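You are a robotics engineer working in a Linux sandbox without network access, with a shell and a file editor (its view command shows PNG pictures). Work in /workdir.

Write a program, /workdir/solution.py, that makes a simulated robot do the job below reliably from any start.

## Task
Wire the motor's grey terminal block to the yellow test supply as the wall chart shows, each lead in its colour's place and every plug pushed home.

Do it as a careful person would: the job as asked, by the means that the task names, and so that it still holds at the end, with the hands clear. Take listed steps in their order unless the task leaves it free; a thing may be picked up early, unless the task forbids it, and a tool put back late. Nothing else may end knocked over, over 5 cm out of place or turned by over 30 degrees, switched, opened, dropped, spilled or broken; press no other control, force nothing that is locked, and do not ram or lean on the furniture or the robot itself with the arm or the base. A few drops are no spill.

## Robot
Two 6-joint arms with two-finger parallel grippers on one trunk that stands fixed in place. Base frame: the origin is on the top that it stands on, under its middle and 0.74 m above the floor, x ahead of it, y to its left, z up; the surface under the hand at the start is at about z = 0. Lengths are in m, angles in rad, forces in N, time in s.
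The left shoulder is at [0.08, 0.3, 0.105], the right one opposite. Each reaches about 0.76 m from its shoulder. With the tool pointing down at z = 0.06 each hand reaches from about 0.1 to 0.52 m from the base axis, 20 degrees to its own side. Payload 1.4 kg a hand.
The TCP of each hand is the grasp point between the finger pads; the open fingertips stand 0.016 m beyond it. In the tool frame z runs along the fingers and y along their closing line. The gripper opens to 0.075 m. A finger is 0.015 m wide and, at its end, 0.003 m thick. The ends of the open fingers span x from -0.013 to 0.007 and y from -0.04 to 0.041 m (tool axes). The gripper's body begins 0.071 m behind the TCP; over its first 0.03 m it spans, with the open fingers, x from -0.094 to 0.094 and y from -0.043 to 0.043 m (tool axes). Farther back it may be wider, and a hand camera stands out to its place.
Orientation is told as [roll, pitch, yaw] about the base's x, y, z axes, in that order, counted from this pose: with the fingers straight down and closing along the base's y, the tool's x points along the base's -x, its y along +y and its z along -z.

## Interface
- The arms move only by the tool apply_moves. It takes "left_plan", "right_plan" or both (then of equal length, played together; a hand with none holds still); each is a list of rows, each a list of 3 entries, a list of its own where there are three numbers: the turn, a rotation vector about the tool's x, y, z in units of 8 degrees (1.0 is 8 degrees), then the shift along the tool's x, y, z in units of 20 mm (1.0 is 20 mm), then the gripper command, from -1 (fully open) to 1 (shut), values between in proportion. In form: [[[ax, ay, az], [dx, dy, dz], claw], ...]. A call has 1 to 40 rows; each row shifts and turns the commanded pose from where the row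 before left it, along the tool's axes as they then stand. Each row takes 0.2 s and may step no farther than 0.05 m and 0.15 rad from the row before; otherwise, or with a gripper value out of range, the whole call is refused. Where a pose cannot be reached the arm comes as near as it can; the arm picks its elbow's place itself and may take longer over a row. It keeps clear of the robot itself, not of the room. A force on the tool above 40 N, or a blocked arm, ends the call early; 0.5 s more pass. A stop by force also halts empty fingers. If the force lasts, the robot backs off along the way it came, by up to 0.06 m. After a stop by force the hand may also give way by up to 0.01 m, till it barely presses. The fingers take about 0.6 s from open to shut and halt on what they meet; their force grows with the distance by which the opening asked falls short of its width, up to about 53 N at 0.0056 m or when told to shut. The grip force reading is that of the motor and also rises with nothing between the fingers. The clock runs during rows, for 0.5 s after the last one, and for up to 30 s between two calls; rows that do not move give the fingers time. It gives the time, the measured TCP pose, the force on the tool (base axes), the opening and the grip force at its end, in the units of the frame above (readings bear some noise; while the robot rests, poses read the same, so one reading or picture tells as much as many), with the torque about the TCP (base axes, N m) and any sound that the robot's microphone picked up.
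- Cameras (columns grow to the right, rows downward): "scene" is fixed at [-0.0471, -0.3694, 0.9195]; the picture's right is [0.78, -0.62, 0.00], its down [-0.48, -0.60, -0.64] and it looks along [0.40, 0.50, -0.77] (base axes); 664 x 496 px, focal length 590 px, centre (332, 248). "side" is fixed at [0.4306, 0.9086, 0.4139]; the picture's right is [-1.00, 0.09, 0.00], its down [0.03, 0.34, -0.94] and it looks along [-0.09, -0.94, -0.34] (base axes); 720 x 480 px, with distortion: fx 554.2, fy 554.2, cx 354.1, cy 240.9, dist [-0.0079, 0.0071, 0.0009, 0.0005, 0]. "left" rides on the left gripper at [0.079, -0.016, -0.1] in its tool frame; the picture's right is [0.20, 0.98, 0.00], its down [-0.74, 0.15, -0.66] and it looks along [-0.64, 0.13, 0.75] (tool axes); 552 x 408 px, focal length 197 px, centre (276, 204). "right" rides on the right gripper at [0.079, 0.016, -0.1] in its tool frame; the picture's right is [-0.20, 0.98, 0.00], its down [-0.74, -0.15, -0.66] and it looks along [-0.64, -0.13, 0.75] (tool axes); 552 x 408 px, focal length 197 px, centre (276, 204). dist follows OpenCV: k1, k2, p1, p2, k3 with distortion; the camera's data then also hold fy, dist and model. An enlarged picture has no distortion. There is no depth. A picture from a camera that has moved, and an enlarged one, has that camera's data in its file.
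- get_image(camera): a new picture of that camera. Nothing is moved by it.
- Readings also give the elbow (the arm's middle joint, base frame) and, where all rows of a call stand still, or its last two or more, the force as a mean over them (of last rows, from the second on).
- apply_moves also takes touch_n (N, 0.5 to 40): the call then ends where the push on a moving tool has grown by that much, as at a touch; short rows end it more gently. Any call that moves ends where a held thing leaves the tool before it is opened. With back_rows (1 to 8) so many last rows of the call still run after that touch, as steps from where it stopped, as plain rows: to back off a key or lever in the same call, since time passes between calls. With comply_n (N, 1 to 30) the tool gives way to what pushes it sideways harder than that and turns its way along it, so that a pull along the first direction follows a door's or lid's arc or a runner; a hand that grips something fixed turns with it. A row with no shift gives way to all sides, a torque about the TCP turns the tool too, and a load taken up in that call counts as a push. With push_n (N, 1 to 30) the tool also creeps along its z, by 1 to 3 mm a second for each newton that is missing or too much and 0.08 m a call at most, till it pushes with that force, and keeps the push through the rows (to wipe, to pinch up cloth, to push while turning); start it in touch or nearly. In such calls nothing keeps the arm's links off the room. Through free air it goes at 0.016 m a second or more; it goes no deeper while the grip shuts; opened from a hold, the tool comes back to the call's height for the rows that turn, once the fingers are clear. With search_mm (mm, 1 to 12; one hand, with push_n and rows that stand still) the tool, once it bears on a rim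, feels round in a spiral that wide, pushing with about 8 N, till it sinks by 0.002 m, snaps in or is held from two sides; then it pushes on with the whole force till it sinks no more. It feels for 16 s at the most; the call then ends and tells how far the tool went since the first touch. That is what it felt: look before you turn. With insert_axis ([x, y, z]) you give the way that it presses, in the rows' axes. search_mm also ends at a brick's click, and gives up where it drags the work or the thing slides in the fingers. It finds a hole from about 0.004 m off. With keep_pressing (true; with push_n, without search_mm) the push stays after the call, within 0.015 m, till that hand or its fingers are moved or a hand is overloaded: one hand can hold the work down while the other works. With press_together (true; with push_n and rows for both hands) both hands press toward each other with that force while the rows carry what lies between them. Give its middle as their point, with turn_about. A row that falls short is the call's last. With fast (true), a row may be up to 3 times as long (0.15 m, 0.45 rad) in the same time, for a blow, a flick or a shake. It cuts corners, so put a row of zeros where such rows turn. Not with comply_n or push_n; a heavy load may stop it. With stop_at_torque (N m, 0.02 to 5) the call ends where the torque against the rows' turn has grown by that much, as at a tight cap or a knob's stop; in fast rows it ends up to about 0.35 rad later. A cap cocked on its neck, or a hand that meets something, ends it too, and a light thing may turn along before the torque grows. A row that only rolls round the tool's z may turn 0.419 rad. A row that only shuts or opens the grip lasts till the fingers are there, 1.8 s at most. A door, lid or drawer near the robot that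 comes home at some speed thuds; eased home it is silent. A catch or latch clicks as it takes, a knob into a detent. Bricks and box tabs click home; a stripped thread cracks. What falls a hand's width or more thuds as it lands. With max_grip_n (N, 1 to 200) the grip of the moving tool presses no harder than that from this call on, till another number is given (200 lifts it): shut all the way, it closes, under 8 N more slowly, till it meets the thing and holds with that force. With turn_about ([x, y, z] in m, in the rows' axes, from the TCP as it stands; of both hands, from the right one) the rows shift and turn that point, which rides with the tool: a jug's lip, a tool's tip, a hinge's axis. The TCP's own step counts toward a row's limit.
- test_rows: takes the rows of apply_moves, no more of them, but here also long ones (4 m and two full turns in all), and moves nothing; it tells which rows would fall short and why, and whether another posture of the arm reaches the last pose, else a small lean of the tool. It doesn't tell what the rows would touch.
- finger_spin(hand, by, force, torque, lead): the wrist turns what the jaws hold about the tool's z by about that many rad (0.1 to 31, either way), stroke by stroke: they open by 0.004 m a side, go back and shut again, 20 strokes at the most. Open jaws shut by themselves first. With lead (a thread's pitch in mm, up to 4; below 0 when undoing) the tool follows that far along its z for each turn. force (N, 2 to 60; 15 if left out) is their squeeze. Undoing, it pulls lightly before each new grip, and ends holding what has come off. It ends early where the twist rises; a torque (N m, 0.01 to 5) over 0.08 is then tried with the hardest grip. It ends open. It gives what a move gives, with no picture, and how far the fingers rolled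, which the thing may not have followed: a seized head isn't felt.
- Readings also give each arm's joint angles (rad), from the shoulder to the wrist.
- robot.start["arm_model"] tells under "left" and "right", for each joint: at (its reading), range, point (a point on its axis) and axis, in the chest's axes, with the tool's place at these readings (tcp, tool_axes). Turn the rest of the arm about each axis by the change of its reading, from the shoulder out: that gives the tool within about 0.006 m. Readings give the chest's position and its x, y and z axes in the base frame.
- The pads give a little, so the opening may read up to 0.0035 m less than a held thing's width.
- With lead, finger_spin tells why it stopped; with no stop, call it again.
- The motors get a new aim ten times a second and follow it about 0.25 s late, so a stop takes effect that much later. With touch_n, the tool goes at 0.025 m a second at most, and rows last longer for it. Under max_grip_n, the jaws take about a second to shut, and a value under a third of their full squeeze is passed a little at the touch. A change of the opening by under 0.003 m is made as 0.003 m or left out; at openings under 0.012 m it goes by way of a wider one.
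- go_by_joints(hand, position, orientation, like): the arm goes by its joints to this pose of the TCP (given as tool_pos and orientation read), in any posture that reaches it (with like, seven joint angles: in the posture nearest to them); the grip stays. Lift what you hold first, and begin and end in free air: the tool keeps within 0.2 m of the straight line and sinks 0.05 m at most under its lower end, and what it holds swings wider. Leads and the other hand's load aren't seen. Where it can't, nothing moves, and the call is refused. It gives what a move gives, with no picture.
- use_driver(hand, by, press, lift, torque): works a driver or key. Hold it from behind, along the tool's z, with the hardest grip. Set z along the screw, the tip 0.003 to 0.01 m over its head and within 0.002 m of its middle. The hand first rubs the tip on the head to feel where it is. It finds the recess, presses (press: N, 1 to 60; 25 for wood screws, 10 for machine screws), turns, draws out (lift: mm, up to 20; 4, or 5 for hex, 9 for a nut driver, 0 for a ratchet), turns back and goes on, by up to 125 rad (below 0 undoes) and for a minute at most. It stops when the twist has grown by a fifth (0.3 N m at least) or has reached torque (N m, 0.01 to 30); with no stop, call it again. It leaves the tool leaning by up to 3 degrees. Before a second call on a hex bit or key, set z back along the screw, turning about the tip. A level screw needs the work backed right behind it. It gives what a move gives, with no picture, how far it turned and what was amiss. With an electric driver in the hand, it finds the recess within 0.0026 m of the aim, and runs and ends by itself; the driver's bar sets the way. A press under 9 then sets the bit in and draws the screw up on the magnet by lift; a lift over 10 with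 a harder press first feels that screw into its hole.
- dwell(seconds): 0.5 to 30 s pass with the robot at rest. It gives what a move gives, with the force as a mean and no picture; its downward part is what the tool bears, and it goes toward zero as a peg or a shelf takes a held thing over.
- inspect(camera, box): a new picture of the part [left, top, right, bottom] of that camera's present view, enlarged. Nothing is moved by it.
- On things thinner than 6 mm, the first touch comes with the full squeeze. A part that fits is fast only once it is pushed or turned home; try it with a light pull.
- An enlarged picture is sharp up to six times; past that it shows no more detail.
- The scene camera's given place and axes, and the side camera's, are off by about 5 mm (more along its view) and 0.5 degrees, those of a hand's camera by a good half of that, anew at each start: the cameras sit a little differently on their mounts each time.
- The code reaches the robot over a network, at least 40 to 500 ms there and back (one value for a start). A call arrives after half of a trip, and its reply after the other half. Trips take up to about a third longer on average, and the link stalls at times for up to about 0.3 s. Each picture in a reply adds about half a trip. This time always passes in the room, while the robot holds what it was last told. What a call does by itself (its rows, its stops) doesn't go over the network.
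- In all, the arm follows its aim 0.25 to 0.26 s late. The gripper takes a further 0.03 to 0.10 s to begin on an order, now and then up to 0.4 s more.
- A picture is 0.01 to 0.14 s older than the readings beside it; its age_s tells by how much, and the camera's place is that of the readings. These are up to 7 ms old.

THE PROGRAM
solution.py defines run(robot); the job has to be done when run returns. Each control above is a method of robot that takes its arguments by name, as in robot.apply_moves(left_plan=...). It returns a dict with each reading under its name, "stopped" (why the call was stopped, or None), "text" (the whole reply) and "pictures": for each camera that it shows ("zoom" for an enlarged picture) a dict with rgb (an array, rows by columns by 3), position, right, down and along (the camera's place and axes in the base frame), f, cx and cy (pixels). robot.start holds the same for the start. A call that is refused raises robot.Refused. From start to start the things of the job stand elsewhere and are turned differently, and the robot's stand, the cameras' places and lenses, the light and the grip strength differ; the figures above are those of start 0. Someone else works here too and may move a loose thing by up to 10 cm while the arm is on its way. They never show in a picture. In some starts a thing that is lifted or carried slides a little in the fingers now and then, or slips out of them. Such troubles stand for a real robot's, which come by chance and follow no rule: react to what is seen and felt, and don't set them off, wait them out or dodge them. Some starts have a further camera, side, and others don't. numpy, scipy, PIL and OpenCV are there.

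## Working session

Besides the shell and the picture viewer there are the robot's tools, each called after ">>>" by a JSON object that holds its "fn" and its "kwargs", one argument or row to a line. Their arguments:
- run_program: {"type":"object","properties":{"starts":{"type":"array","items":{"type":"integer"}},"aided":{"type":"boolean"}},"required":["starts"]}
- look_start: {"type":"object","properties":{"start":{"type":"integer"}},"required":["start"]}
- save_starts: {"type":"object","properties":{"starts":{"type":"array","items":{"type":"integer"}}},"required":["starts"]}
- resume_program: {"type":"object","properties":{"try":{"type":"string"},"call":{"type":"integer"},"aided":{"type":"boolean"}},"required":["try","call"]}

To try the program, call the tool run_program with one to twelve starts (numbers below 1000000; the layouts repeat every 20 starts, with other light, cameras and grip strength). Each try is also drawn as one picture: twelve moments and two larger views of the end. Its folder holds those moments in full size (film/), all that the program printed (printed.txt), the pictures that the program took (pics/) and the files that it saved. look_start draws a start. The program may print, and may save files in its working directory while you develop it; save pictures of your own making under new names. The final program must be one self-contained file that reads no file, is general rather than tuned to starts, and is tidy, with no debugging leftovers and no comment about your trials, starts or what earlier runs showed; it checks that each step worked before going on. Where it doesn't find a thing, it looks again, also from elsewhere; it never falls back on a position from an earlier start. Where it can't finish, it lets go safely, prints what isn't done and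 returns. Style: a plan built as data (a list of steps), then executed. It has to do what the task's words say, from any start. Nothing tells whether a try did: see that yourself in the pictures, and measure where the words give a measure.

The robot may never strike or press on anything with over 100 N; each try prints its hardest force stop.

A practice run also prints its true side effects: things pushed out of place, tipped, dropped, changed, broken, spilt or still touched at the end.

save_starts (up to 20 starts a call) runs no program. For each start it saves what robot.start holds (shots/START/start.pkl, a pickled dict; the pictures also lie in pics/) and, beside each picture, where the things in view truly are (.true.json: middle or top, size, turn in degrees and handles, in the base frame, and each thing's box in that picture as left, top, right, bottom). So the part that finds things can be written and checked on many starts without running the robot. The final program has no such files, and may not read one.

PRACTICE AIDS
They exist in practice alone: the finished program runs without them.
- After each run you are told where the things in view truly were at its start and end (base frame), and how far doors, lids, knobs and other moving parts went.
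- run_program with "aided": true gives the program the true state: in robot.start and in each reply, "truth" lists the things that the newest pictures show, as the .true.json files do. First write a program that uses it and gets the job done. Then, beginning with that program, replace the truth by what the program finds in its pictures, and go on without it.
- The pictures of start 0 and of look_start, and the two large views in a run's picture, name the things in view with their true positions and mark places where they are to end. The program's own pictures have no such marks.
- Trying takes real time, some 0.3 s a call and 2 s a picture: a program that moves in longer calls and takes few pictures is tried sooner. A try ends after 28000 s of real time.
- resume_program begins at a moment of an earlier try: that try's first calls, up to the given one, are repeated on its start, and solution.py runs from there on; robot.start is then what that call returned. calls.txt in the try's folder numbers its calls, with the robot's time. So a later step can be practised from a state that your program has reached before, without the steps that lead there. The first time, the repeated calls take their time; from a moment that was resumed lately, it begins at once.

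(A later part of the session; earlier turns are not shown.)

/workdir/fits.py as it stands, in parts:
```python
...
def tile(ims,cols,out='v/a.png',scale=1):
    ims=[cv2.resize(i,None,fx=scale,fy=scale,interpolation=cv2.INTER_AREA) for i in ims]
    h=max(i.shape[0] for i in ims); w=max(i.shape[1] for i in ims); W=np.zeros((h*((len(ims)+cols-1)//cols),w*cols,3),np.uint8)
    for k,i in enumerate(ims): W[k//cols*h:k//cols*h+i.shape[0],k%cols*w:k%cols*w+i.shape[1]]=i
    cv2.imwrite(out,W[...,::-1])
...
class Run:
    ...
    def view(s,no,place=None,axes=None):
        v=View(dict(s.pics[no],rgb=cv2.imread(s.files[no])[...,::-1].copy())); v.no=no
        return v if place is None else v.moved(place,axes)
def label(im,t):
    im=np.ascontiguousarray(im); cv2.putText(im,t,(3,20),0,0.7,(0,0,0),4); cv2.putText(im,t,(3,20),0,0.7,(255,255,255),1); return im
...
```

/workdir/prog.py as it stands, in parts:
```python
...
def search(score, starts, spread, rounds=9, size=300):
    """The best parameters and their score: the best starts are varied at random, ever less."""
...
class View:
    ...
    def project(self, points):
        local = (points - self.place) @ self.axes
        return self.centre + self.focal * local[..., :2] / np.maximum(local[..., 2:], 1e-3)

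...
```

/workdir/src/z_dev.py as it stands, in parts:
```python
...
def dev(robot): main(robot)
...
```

View /workdir/v/a.png

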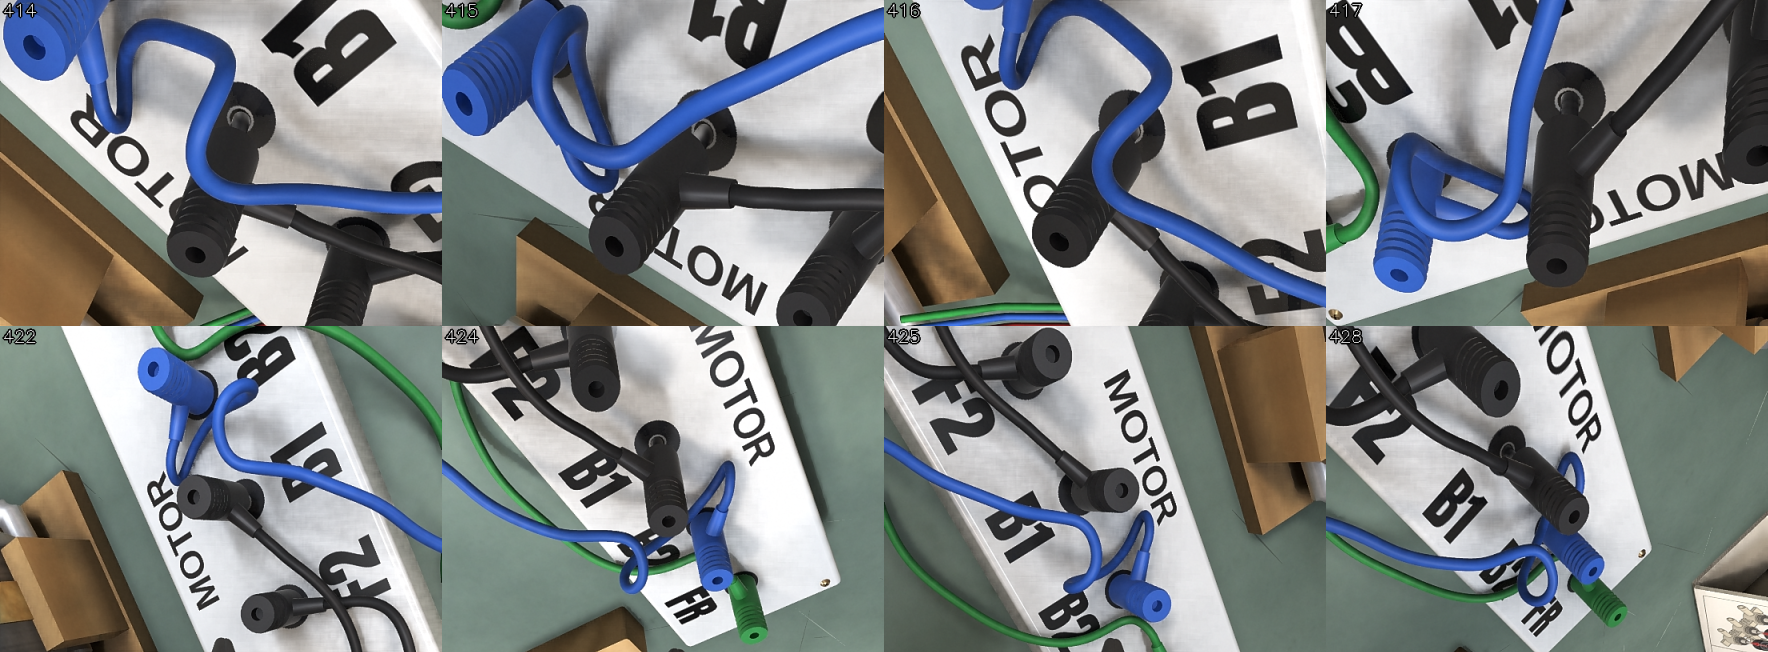

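```bash
cd /workdir; awk -F'[[ ]' '($2>=135 && $2<=166)' runs/022_start38/dev.txt | grep -v "fit_held\|fit_socket" | cut -c1-200; echo; awk -F'[[ ]' '($2>=520 && $2<=546)' runs/022_start40/dev.txt | grep -v "fit_held\|fit_socket" | cut -c1-200; echo;  awk -F'[[ ]' '($2>=250 && $2<=296)' runs/022_start39/dev.txt | grep -v "fit_held\|fit_socket" | cut -c1-200
```

```text
[135 t184 p51]     nod () -> None at [406.3 380.5   2.7]
[136 t185 p51]     press (8 0) -> False tip [-0.3 -1.1 -3. ] F [-0.2, 0.2, 6.9]
[137 t186 p51]     press (13 0) -> False tip [-0.4 -1.1 -3.6] F [1.5, 0.3, 12.2]
[138 t188 p51]     press (8.5) -> False tip [-0.4 -0.6 -3.2] F [-2.0, -0.7, 7.2]
[139 t189 p51]     press (5) -> False tip [-0.2 -0.5 -2.8] F [1.4, 0.2, 4.9]
[140 t190 p51]     press (0) -> False tip [ 0.1 -0.2 -2.1] F [0.2, 0.1, 1.3]
[141 t191 p51]    peck  -> (False [-0.0004  0.0008  0.0013]) 
[142 t192 p51]    nod () -> None at [408.4 379.9   0.6]
[143 t192 p52]    > peck ([0.4072 0.3764 0.0393] 0.002504 [ 0.0003 -0.0006  0.    ])
[147 t196 p53]     trim () -> True at [ 1.5 -0.   9.8]
[150 t197 p54]     trim () -> True at [1.1 1.  9.7]
[151 t199 p54]     nod () -> None at [406.9 377.3   0.2]
[152 t200 p54]     press (8 0) -> False tip [-0.  -0.5 -8.6] F [1.1, 0.9, 4.7]
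[153 t202 p54]     press (13 0) -> False tip [ -0.3  -1.1 -15.8] F [2.2, 1.6, 8.0]
[154 t203 p54]     press (17 0) -> False tip [ -0.7  -1.7 -18.4] F [-0.1, 1.1, 14.4]
[155 t204 p54]   ! apply_moves ['heard: snap']
[155 t204 p54]     press (20 0) -> True tip [ -0.9  -1.7 -22.9] F [-0.6, -0.5, 16.1]
[156 t206 p54]     press (22) -> False tip [ -0.6  -2.2 -23.4] F [0.9, 1.0, 20.3]
[157 t207 p54]     press (15) -> False tip [ -0.5  -1.4 -22.5] F [-2.2, -0.5, 14.6]
[158 t208 p54]     press (6) -> False tip [  0.4  -0.6 -21.3] F [0.4, 1.2, 7.4]
[159 t210 p54]     press (0) -> False tip [  0.5  -0.5 -20.2] F [0.0, 0.4, 0.4]
[160 t211 p54]     press (-3) -> False tip [  0.9  -0.5 -19.8] F [0.7, 0.2, -2.5]
[161 t212 p54]     press (0) -> False tip [  0.5  -0.5 -20.3] F [-1.0, 1.0, -2.5]
[162 t213 p54]    peck  -> (True [-0.0001  0.0003 -0.018 ]) 
[162 t213 p54]   seek  -> True 
[165 t217 p54] DONE F2
[165 t217 p54] > wire (black B1)
[165 t217 p54]  > survey ()

[527 t800 p158]     trim () -> True at [1.6 1.6 9. ]
[530 t802 p159]     trim () -> True at [1.3 0.  9.1]
[531 t804 p159]     nod () -> None at [360.8 235.7  -0.9]
[532 t805 p159]     press (8 0) -> False tip [-0.6 -1.  -9.4] F [-0.8, -1.2, 6.0]
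[533 t806 p159]     press (13 0) -> False tip [ -1.   -0.6 -15.9] F [1.7, -0.7, 11.0]
[534 t808 p159]     press (17 0) -> False tip [ -1.2  -0.4 -19.9] F [-0.1, -2.1, 16.2]
[535 t809 p159]   ! apply_moves ['heard: snap']
[535 t809 p159]     press (20 0) -> True tip [ -1.8  -0.3 -22.2] F [-1.6, -0.7, 17.6]
[536 t810 p159]     press (22) -> False tip [ -2.3  -0.3 -23. ] F [-2.1, -1.9, 22.3]
[537 t811 p159]     press (15) -> False tip [ -1.3  -0.2 -21.7] F [0.1, -0.9, 16.5]
[538 t813 p159]     press (6) -> False tip [ -0.5   0.4 -20.6] F [-0.3, -2.2, 10.8]
[539 t814 p159]     press (0) -> False tip [  0.    0.3 -18.8] F [-1.6, -1.2, 2.7]
[540 t816 p159]     press (-3) -> False tip [  0.2   0.3 -18.1] F [-0.5, -0.8, -1.6]
[541 t817 p159]     press (0) -> False tip [ -0.1  -0.2 -18.3] F [-0.3, 0.1, -0.4]
[542 t818 p159]    peck  -> (True [-0.0007 -0.0005 -0.0151]) 
[542 t818 p159]   seek  -> True 
[545 t821 p159] DONE N
[545 t821 p159] > wire (brown F1)
[545 t821 p159]  > examine (brown [ 0.1797 -0.0904  0.007 ])

[254 t384 p85]     trim () -> True at [ 1.8 -2.9 13.1]
[261 t390 p86]     trim () -> True at [ 0.6 -1.5 13. ]
[262 t392 p86]     nod () -> None at [402.8  27.8   1.7]
[263 t393 p86]     press (8 0) -> False tip [-0.5  0.  -4.4] F [0.3, 0.0, 6.5]
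[264 t395 p86]     press (13 0) -> False tip [-0.5  0.5 -5.4] F [1.1, -1.7, 12.8]
[265 t396 p86]     press (8.5) -> False tip [-0.3  0.  -4.6] F [-0.7, 0.1, 7.2]
[266 t397 p86]     press (5) -> False tip [-0.3 -0.6 -3.8] F [3.6, -2.9, 6.1]
[267 t399 p86]     press (0) -> False tip [ 0.2 -0.5 -2.7] F [-1.2, -0.4, 0.4]
[268 t400 p86]    peck  -> (False [-0.0003 -0.0002  0.0005]) 
[270 t403 p86]    nod () -> None at [404.6  26.5  -0.9]
[271 t403 p87]    > peck ([0.4028 0.0302 0.0392] 0.003271 [0.0002 0.0001 0.    ])
[275 t406 p88]     trim () -> True at [ 0.4 -1.   9. ]
[280 t410 p89]     trim () -> True at [ 1.2 -1.   9.1]
[281 t412 p89]     nod () -> None at [404.4  28.6   1.4]
[282 t413 p89]     press (8 0) -> False tip [-0.9  1.6 -9.7] F [0.3, 0.8, 3.2]
[283 t415 p89]     press (13 0) -> False tip [ -1.8   1.1 -17. ] F [1.6, -2.3, 8.7]
[284 t416 p89]     press (17 0) -> False tip [ -2.9   0.2 -21.4] F [2.0, -0.5, 14.4]
[285 t418 p89]   ! apply_moves ['heard: snap']
[285 t418 p89]     press (20 0) -> True tip [ -3.    0.3 -23.4] F [1.1, -1.3, 19.5]
[286 t419 p89]     press (22) -> False tip [ -3.1   0.8 -24.4] F [0.0, -0.3, 20.9]
[287 t421 p89]     press (15) -> False tip [ -2.6   0.2 -21.6] F [-0.1, -0.8, 15.5]
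[288 t422 p89]     press (6) -> False tip [ -1.8   0.3 -19.8] F [-0.8, 1.3, 4.7]
[289 t424 p89]     press (0) -> False tip [ -1.4   0.  -18.6] F [-2.7, 1.0, -1.8]
[290 t425 p89]     press (-3) -> False tip [ -1.    0.3 -15.2] F [-1.8, 1.5, -2.3]
[291 t426 p89]     press (0) -> False tip [ -0.6   0.9 -14.5] F [1.0, -0.2, -1.5]
[292 t427 p89]    peck  -> (True [-0.0003  0.0005 -0.0112]) 
[292 t427 p89]   seek  -> True 
[295 t431 p89] DONE B1
[295 t431 p89] > wire (green E)
[295 t431 p89]  > examine (green [0.1676 0.3196 0.0081])
```

```bash
cd /workdir; python3 - <<'E'
from fits import *
R=Run('runs/022_start38')
n=len(R.pics)
A=[label(R.view(k).rgb,'38 %d'%k) for k in (n-8,n-7,n-6,n-5)]
R=Run('runs/022_start40')
n=len(R.pics)
A+=[label(R.view(k).rgb,'40 %d'%k) for k in (n-14,n-13,n-12,n-11)]
tile(A,4,scale=0.8)
E
```

```text
(no output)
```

View /workdir/v/a.png

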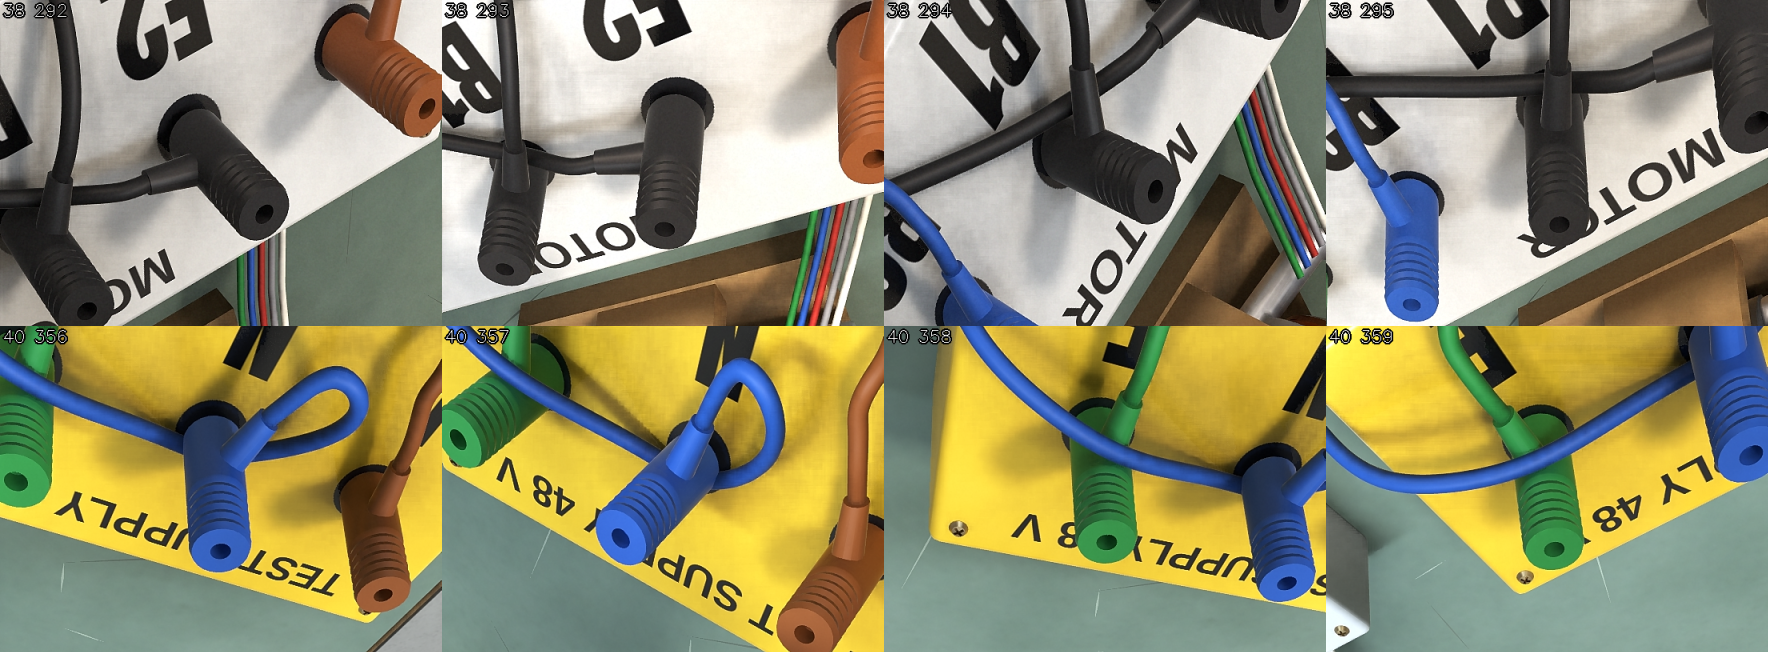

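```bash
cd /workdir; cat > ease.py <<'E'
import re,sys,glob
for f in sorted(glob.glob('runs/%s_start*/dev.txt'%sys.argv[1])):
    L=open(f).read().split('\n'); cur=[]; chk={}; out=[]; name=None; bias=''
    for l in L:
        m=re.search(r'> check \((\w+)\)',l)
        if m: name=m.group(1)
        m=re.search(r'fit_standing.*-> \((\S+) ',l)
        if m: chk.setdefault(name,float(m.group(1))*1e3)
        m=re.search(r'settle.*bias \[(.*?)\]',l)
        if m: bias=m.group(1)
        m=re.search(r'press \((\S+?)( \S+)?\) -> (\w+) tip \[\s*(\S+)\s+(\S+)\s+(\S+)\s*\] F \[.*, (\S+)\]',l)
        if m:
            if m.group(3)=='True': cur=[]
            cur.append('%s:%s(%s)'%(m.group(1),m.group(6),m.group(7)))
        m=re.search(r'DONE (\w+)',l)
        if m: out.append((m.group(1),cur[:],bias))
    for n,c,b in out: print(f[9:16],'%-2s'%n,'chk %5.1f'%chk.get(n,99),' '.join(c),'|',b.replace('.','').replace('  ',' '))
E
python3 ease.py 022
```

```text
start36 F2 chk  -2.8 20:-23.4(18.6) 22:-25.6(21.3) 15:-23.(17.9) 6:-21.7(4.2) 0:-19.9(1.6) -3:-19.6(-3.5) 0:-20.1(-0.2) |  5 2 5 -2 -4 -0
start36 B1 chk  -1.2 20:-24.5(17.9) 22:-25.7(21.5) 15:-23.8(14.7) 6:-22.1(5.1) 0:-20.8(-1.7) -3:-20.2(-4.0) 0:-20.6(-2.4) | -2 2 5 5 4 5
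start36 E  chk  -2.1 20:-23.(16.4) 22:-25.(22.0) 15:-23.1(14.1) 6:-21.5(6.0) 0:-20.6(0.0) -3:-20.4(-6.0) 0:-20.4(-1.5) |  1 -1 8 1 -0 4
start36 N  chk  -1.4 17:-22.3(13.6) 22:-24.6(21.2) 15:-22.5(15.7) 6:-21.3(6.5) 0:-20.2(-0.5) -3:-19.8(-4.5) 0:-20.1(-1.1) | -3 4 0 4 2 5
start36 F1 chk  -2.6 20:-24.(16.7) 22:-25.6(21.1) 15:-23.4(15.5) 6:-22.1(6.2) 0:-21.(-2.2) -3:-20.4(-4.3) 0:-20.8(-2.1) |  2 7 -5 3 -2 2
start36 L  chk  -0.4 17:-22.6(12.7) 22:-24.9(20.6) 15:-22.7(16.5) 6:-21.4(6.8) 0:-20.7(0.6) -3:-20.2(-3.5) 0:-20.6(-0.4) |  3 2 4 4 -5 2
start36 B2 chk  -2.6 17:-23.9(13.7) 22:-26.9(21.8) 15:-23.4(16.6) 6:-21.6(5.5) 0:-20.(-0.1) -3:-19.4(-2.9) 0:-19.8(-0.6) | -0 0 6 -2 -1 -1
start36 FR chk  -1.8 24:-27.9(22.2) 22:-27.8(22.4) 15:-24.1(14.9) 6:-21.2(7.6) 0:-19.7(-1.9) -3:-18.9(-5.7) 0:-19.4(-1.9) |  2 8 2 11 1 -0
start37 F2 chk  -2.4 17:-24.3(13.9) 22:-26.3(21.8) 15:-24.3(16.2) 6:-23.1(7.5) 0:-22.7(0.9) -3:-22.3(-2.6) 0:-22.6(-1.0) |  5 3 -8 8 -6 -2
start37 B1 chk  -2.9 20:-23.7(17.4) 22:-24.6(20.3) 15:-23.5(14.0) 6:-21.8(3.7) 0:-20.8(-3.0) -3:-20.3(-4.3) 0:-20.9(-1.9) |  1 11 -1 -0 -4 -3
start37 E  chk  -1.5 24:-25.(20.6) 22:-25.2(21.1) 15:-23.5(15.5) 6:-22.7(6.7) 0:-22.1(-1.9) -3:-21.4(-5.4) 0:-21.6(-3.3) |  2 9 -3 2 -1 2
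start37 N  chk  -1.9 17:-22.9(14.8) 22:-24.7(21.2) 15:-23.1(18.1) 6:-21.9(8.2) 0:-21.5(-0.5) -3:-21.3(-3.1) 0:-21.5(-1.9) | -4 4 -9 13 -2 3
start37 F1 chk  -2.0 20:-23.9(19.5) 22:-25.6(21.3) 15:-24.(15.3) 6:-22.9(6.1) 0:-22.(-3.8) -3:-21.9(-5.3) 0:-22.2(-2.7) |  -5  9 -16 15  3  7
start37 L  chk  -1.0 20:-24.(17.1) 22:-24.3(21.0) 15:-23.8(14.6) 6:-23.2(4.1) 0:-22.2(-0.9) -3:-22.(-2.0) 0:-22.3(-0.6) |  3 8 -4 5 -0 -5
start37 B2 chk  -2.2 17:-23.8(14.3) 22:-26.4(22.2) 15:-23.4(16.3) 6:-21.6(3.5) 0:-20.7(-1.4) -3:-20.3(-4.3) 0:-20.7(-0.4) |  3 3 10 2 2 -0
start37 FR chk  -0.8 24:-26.8(21.4) 22:-26.8(23.4) 15:-23.2(15.1) 6:-21.(4.2) 0:-20.1(-2.5) -3:-19.2(-4.6) 0:-19.7(-1.7) |  1 12 2 6 -1 -2
start38 F2 chk   0.5 20:-22.9(16.1) 22:-23.4(20.3) 15:-22.5(14.6) 6:-21.3(7.4) 0:-20.2(0.4) -3:-19.8(-2.5) 0:-20.3(-2.5) |  2 4 4 -8 -1 -2
start38 B1 chk  -1.2 20:-22.5(16.3) 22:-23.6(20.0) 15:-22.3(15.4) 6:-21.(6.8) 0:-20.2(-1.0) -3:-19.8(-3.6) 0:-20.2(-0.8) |  1 1 5 4 -1 1
start38 E  chk  -0.9 20:-23.3(15.6) 22:-24.8(20.8) 15:-22.8(15.0) 6:-21.3(3.8) 0:-20.(-2.3) -3:-19.5(-5.3) 0:-19.8(-1.6) |  3 5 -0 3 -4 -3
start38 N  chk  -1.1 24:-25.6(21.3) 22:-25.8(22.8) 15:-23.4(14.4) 6:-21.8(6.0) 0:-20.4(0.8) -3:-20.1(-5.2) 0:-20.6(-1.0) |  3 9 -9 6 -1 -4
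start38 F1 chk  -1.5 20:-22.7(17.0) 22:-24.5(21.8) 15:-21.9(16.4) 6:-20.9(5.7) 0:-19.8(-0.1) -3:-19.3(-3.0) 0:-19.8(-2.4) |  4 8 -7 7 -6 -1
start38 L  chk   0.7 26:-32.5(21.5) 22:-28.2(23.3) 15:-24.(14.5) 6:-20.9(5.3) 0:-19.4(-1.9) -3:-18.8(-6.3) 0:-19.5(-5.1) | -2 6 4 -1 1 -0
start38 B2 chk  -0.9 17:-22.(9.2) 22:-23.4(19.1) 15:-22.7(15.8) 6:-21.6(6.2) 0:-20.9(1.2) -3:-20.5(-1.7) 0:-21.(-2.2) | -5 6 -2 4 -0 3
start38 FR chk   0.2 17:-22.(13.4) 22:-23.1(19.2) 15:-22.4(14.5) 6:-21.(6.3) 0:-20.1(-1.3) -3:-19.7(-4.4) 0:-20.1(-2.6) | -6 4 -1 4 -0 7
start39 F2 chk  -2.1 20:-25.2(17.9) 22:-25.9(21.5) 15:-24.6(16.7) 6:-23.2(5.5) 0:-22.(-2.1) -3:-21.2(-5.4) 0:-21.4(-1.6) | -2 5 6 -3 1 1
start39 B1 chk   9.4 20:-23.4(19.5) 22:-24.4(20.9) 15:-21.6(15.5) 6:-19.8(4.7) 0:-18.6(-1.8) -3:-15.2(-2.3) 0:-14.5(-1.5) |  2 1 7 -2 -1 2
start39 E  chk  -0.2 24:-24.2(22.7) 22:-24.2(20.6) 15:-23.1(14.7) 6:-21.5(8.3) 0:-20.5(-0.1) -3:-20.1(-2.1) 0:-20.5(-1.6) |  8 5 -4 6 -3 -4
start39 N  chk  -1.6 17:-22.5(9.5) 22:-24.2(19.6) 15:-23.4(15.7) 6:-21.9(6.5) 0:-20.9(-0.1) -3:-20.7(-4.2) 0:-20.8(-0.2) |  1 10 -1 1 -2 -0
start39 F1 chk  -2.7 20:-24.4(16.7) 22:-25.3(20.2) 15:-24.1(15.6) 6:-22.5(5.6) 0:-21.5(-0.7) -3:-21.(-4.2) 0:-21.4(-0.5) | -0 8 -3 4 -2 2
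start39 L  chk  -0.5 17:-23.(12.4) 22:-24.2(20.9) 15:-23.1(14.2) 6:-21.9(6.3) 0:-21.1(-1.2) -3:-20.6(-5.0) 0:-20.9(-3.0) |  2 -3 8 -3 1 2
start39 FR chk  -2.6 24:-28.9(20.0) 22:-28.7(19.6) 15:-25.1(13.1) 6:-22.1(3.6) 0:-20.2(-3.8) -3:-19.1(-5.2) 0:-19.8(-4.0) |  5 9 -2 -0 -7 -4
start39 B2 chk  -2.8 17:-24.(14.6) 22:-26.2(20.6) 15:-24.2(14.5) 6:-21.9(5.1) 0:-20.5(-0.8) -3:-19.5(-2.4) 0:-20.1(-1.8) | -3 2 10 2 1 3
start40 F2 chk  -1.9 20:-22.2(17.1) 22:-23.2(21.1) 15:-21.7(14.5) 6:-19.9(5.8) 0:-18.9(0.6) -3:-18.6(-4.0) 0:-18.9(-0.6) | -2 9 -6 11 -2 0
start40 B1 chk  -1.2 24:-23.5(21.3) 22:-24.2(22.2) 15:-21.9(15.3) 6:-20.1(5.2) 0:-18.6(-0.8) -3:-17.9(-2.9) 0:-18.7(-2.2) | -3 1 8 -0 1 -5
start40 E  chk  -1.1 17:-21.7(13.2) 22:-22.8(20.8) 15:-22.1(15.7) 6:-21.1(5.2) 0:-20.2(0.1) -3:-19.8(-4.2) 0:-20.2(-1.1) | -5 -2 4 1 -3 6
start40 N  chk   0.6 20:-22.2(17.6) 22:-23.(22.3) 15:-21.7(16.5) 6:-20.6(10.8) 0:-18.8(2.7) -3:-18.1(-1.6) 0:-18.3(-0.4) | -1 -2 2 8 -3 2
start40 F1 chk  -1.2 20:-21.9(17.6) 22:-23.1(20.9) 15:-21.4(14.4) 6:-19.6(6.7) 0:-18.5(-0.3) -3:-18.1(-5.7) 0:-18.6(-3.2) | -5 -0 5 -1 4 5
start40 L  chk  -0.4 20:-22.3(17.1) 22:-22.9(19.8) 15:-21.9(16.4) 6:-21.3(7.3) 0:-20.2(2.7) -3:-19.8(-3.2) 0:-20.1(-1.1) | -3 8 3 2 3 -2
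start40 B2 chk  -0.5 20:-22.(19.1) 22:-23.3(19.4) 15:-21.4(15.2) 6:-19.5(5.3) 0:-17.8(0.2) -3:-17.(-3.5) 0:-17.7(-1.6) |  2 -8 22 11 10 2
start40 FR chk   0.3 17:-22.(15.4) 22:-25.5(21.6) 15:-22.2(16.0) 6:-19.6(6.2) 0:-17.8(0.2) -3:-16.9(-3.4) 0:-17.5(0.3) | -1 -8 9 0 2 -1
start41 F2 chk  -1.7 17:-23.3(15.0) 22:-25.2(21.8) 15:-23.5(15.2) 6:-22.1(4.7) 0:-21.3(-0.4) -3:-20.8(-3.9) 0:-21.2(-1.3) |  0 8 -4 4 -2 -2
start41 B1 chk  -0.4 20:-23.9(18.2) 22:-25.4(20.8) 15:-23.4(13.9) 6:-21.9(5.1) 0:-21.(-1.0) -3:-20.(-2.0) 0:-21.(-4.5) | -1 11 4 -1 0 1
start41 E  chk  -2.8 17:-23.(13.4) 22:-24.5(20.8) 15:-23.1(15.4) 6:-22.3(5.2) 0:-21.6(-1.3) -3:-21.3(-4.7) 0:-21.5(-2.1) |  1 14 -5 -1 1 -4
start41 N  chk  -2.2 17:-22.6(14.5) 22:-24.(21.1) 15:-22.8(14.9) 6:-21.7(6.3) 0:-21.2(-0.6) -3:-20.6(-3.7) 0:-21.(0.4) | -1 5 5 -0 -2 4
start41 F1 chk  -2.2 24:-25.2(22.1) 22:-25.5(21.9) 15:-23.7(12.3) 6:-22.6(4.8) 0:-21.7(-2.1) -3:-21.3(-5.1) 0:-21.5(-0.9) |  -2  8 -12 13  1  1
start41 L  chk  -1.0 20:-24.(17.7) 22:-24.5(22.9) 15:-23.6(15.2) 6:-22.7(6.0) 0:-21.9(0.5) -3:-21.6(-2.6) 0:-21.9(-0.8) | -1 4 5 3 -0 -0
start41 B2 chk  -2.6 26:-32.(25.7) 22:-27.9(23.0) 15:-24.(14.9) 6:-21.6(7.3) 0:-20.7(-1.7) -3:-20.1(-7.1) 0:-20.4(-2.3) |  0 1 8 -4 2 5
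start41 FR chk  -2.4 20:-24.4(17.6) 22:-26.7(20.8) 15:-23.2(15.7) 6:-20.9(5.2) 0:-19.3(-0.6) -3:-18.9(-7.2) 0:-19.6(-2.5) |  0 9 4 12 2 -2
start42 F2 chk  -0.7 17:-21.8(14.0) 22:-23.(20.5) 15:-21.9(15.5) 6:-20.5(6.3) 0:-19.4(-0.1) -3:-18.7(-2.9) 0:-19.2(-1.4) | -1 1 2 -1 2 0
start42 B1 chk  -1.0 20:-23.6(18.0) 22:-24.2(19.5) 15:-23.3(13.9) 6:-22.2(6.4) 0:-21.(1.1) -3:-20.2(-3.5) 0:-20.6(-0.9) |  1 3 1 4 0 -2
start42 E  chk  -1.0 20:-23.3(16.1) 22:-25.4(19.8) 15:-23.(14.7) 6:-20.8(6.8) 0:-19.7(-2.7) -3:-19.1(-5.4) 0:-19.5(-1.2) |  4 9 -6 12 -6 -2
start42 N  chk  -1.3 24:-25.9(21.5) 22:-25.4(19.5) 15:-24.1(12.5) 6:-22.3(2.0) 0:-21.2(-4.6) -3:-19.9(-4.8) 0:-20.7(-4.0) |  0 15 -4 8 1 3
start42 F1 chk  -1.7 20:-24.(17.1) 22:-25.6(21.2) 15:-23.7(15.0) 6:-22.(5.2) 0:-21.(-1.8) -3:-20.6(-5.1) 0:-21.(-2.4) |  1 2 -6 6 0 3
start42 L  chk  -1.2 20:-24.5(17.2) 22:-26.9(21.3) 15:-23.5(16.1) 6:-21.1(5.5) 0:-19.2(-0.7) -3:-18.2(-3.2) 0:-18.8(-0.6) | -1 8 3 8 0 3
start42 B2 chk  -0.1 20:-22.8(16.9) 22:-23.6(19.2) 15:-22.5(15.0) 6:-20.9(7.0) 0:-19.8(-1.6) -3:-19.5(-4.4) 0:-19.8(-1.4) | -1 11 -2 6 3 1
start42 FR chk   0.4 17:-21.3(10.9) 22:-23.6(17.0) 15:-22.7(15.4) 6:-21.3(6.2) 0:-20.2(0.6) -3:-19.7(-2.7) 0:-20.(-1.2) | 1 7 1 9 4 3
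start43 F2 chk  -1.7 17:-20.9(13.4) 22:-23.(22.3) 15:-21.3(14.9) 6:-19.8(7.3) 0:-19.6(-1.1) -3:-19.2(-3.5) 0:-19.6(-0.2) |  1 3 2 5 1 -0
start43 B1 chk  -1.1 20:-21.6(19.3) 22:-23.4(22.3) 15:-21.8(16.2) 6:-20.5(6.3) 0:-19.7(-0.7) -3:-19.3(-3.6) 0:-19.6(0.1) | -6 6 -1 3 1 2
start43 E  chk  -1.4 17:-20.6(13.4) 22:-21.4(22.1) 15:-20.5(15.5) 6:-19.6(6.3) 0:-19.1(1.5) -3:-18.8(-3.3) 0:-19.(-1.1) |  5 5 1 -1 1 -6
start43 N  chk  -1.1 20:-22.1(17.1) 22:-23.4(21.2) 15:-21.7(16.1) 6:-20.9(6.4) 0:-20.2(-1.1) -3:-19.9(-4.4) 0:-20.1(-2.5) |  4 9 -6 3 -0 -2
start43 F1 chk  -1.8 17:-21.8(12.3) 22:-22.6(19.6) 15:-22.(14.9) 6:-21.1(6.4) 0:-20.4(-1.0) -3:-20.1(-3.5) 0:-20.3(-1.0) |  5 11 -7 5 -0 -7
start43 L  chk  -0.5 20:-22.(16.6) 22:-24.4(22.3) 15:-21.4(16.6) 6:-20.2(5.8) 0:-19.3(-0.1) -3:-18.9(-4.5) 0:-19.3(-1.1) | -1 6 -1 3 2 -0
start43 B2 chk  -0.6 17:-20.6(14.7) 22:-21.3(20.2) 15:-20.7(13.6) 6:-19.3(6.0) 0:-18.7(-0.5) -3:-18.5(-5.0) 0:-18.8(-1.5) |  1 0 11 -3 -0 -0
start43 FR chk  -0.7 20:-20.7(19.1) 22:-22.4(22.2) 15:-20.2(16.3) 6:-19.3(5.6) 0:-18.3(-1.0) -3:-18.1(-3.1) 0:-18.6(-1.5) |  1 -2 6 -3 3 0
```

```bash
cd /workdir; python3 - <<'E'
from fits import *
R=Run('runs/022_start40')
A=[label(R.view(k).rgb,'40 %d'%k) for k in (155,157,158,356,357,359)]
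R=Run('runs/022_start39')
A+=[label(R.view(k).rgb,'39 %d'%k) for k in (86,87,88)]
tile(A,3,scale=1)
E
```

```text
(no output)
```

View /workdir/v/a.png

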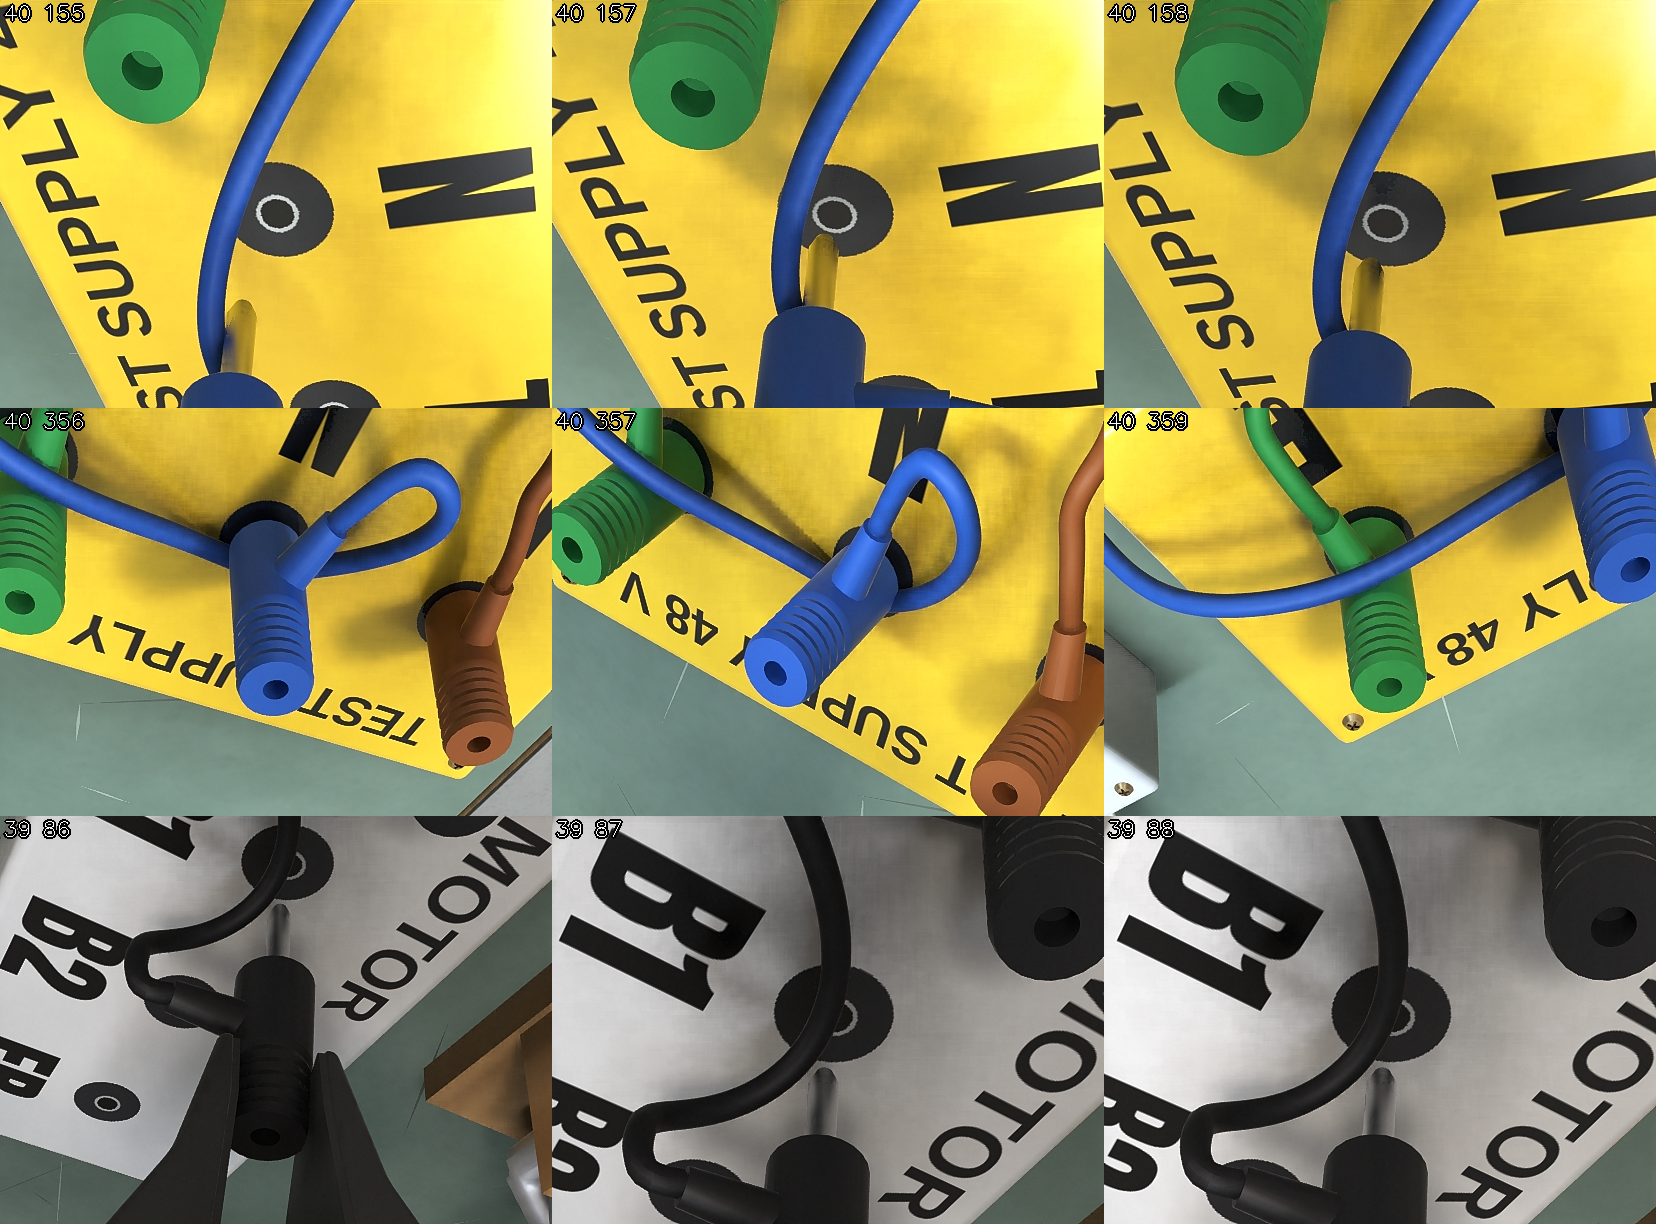

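```bash
cd /workdir; cat > last.py <<'E'
from fits import *
import re,glob
ims=[]
for run in sorted(glob.glob('runs/%s_start*'%sys.argv[1])):
    R=Run(run); no=None
    F={f[1][0][0]:f for f in R.fits if f[0]=='fit_socket'}
    for l in open(run+'/dev.txt'):
        m=re.search(r'fit_socket \(V(\d+)',l)
        if m: no=int(m.group(1))
        m=re.search(r'DONE (\w+)',l)
        if m:
            v=R.view(*F[no][1][0]); u=v.project(F[no][2][None])[0].astype(int)
            im=cv2.copyMakeBorder(v.rgb,200,200,200,200,0)[u[1]+200-130:u[1]+200+130,u[0]+200-130:u[0]+200+130]
            ims.append(label(im,run[-2:]+' '+m.group(1)+' %d'%no))
tile(ims,12,scale=0.6)
E
python3 last.py 022
```

```text
(no output)
```

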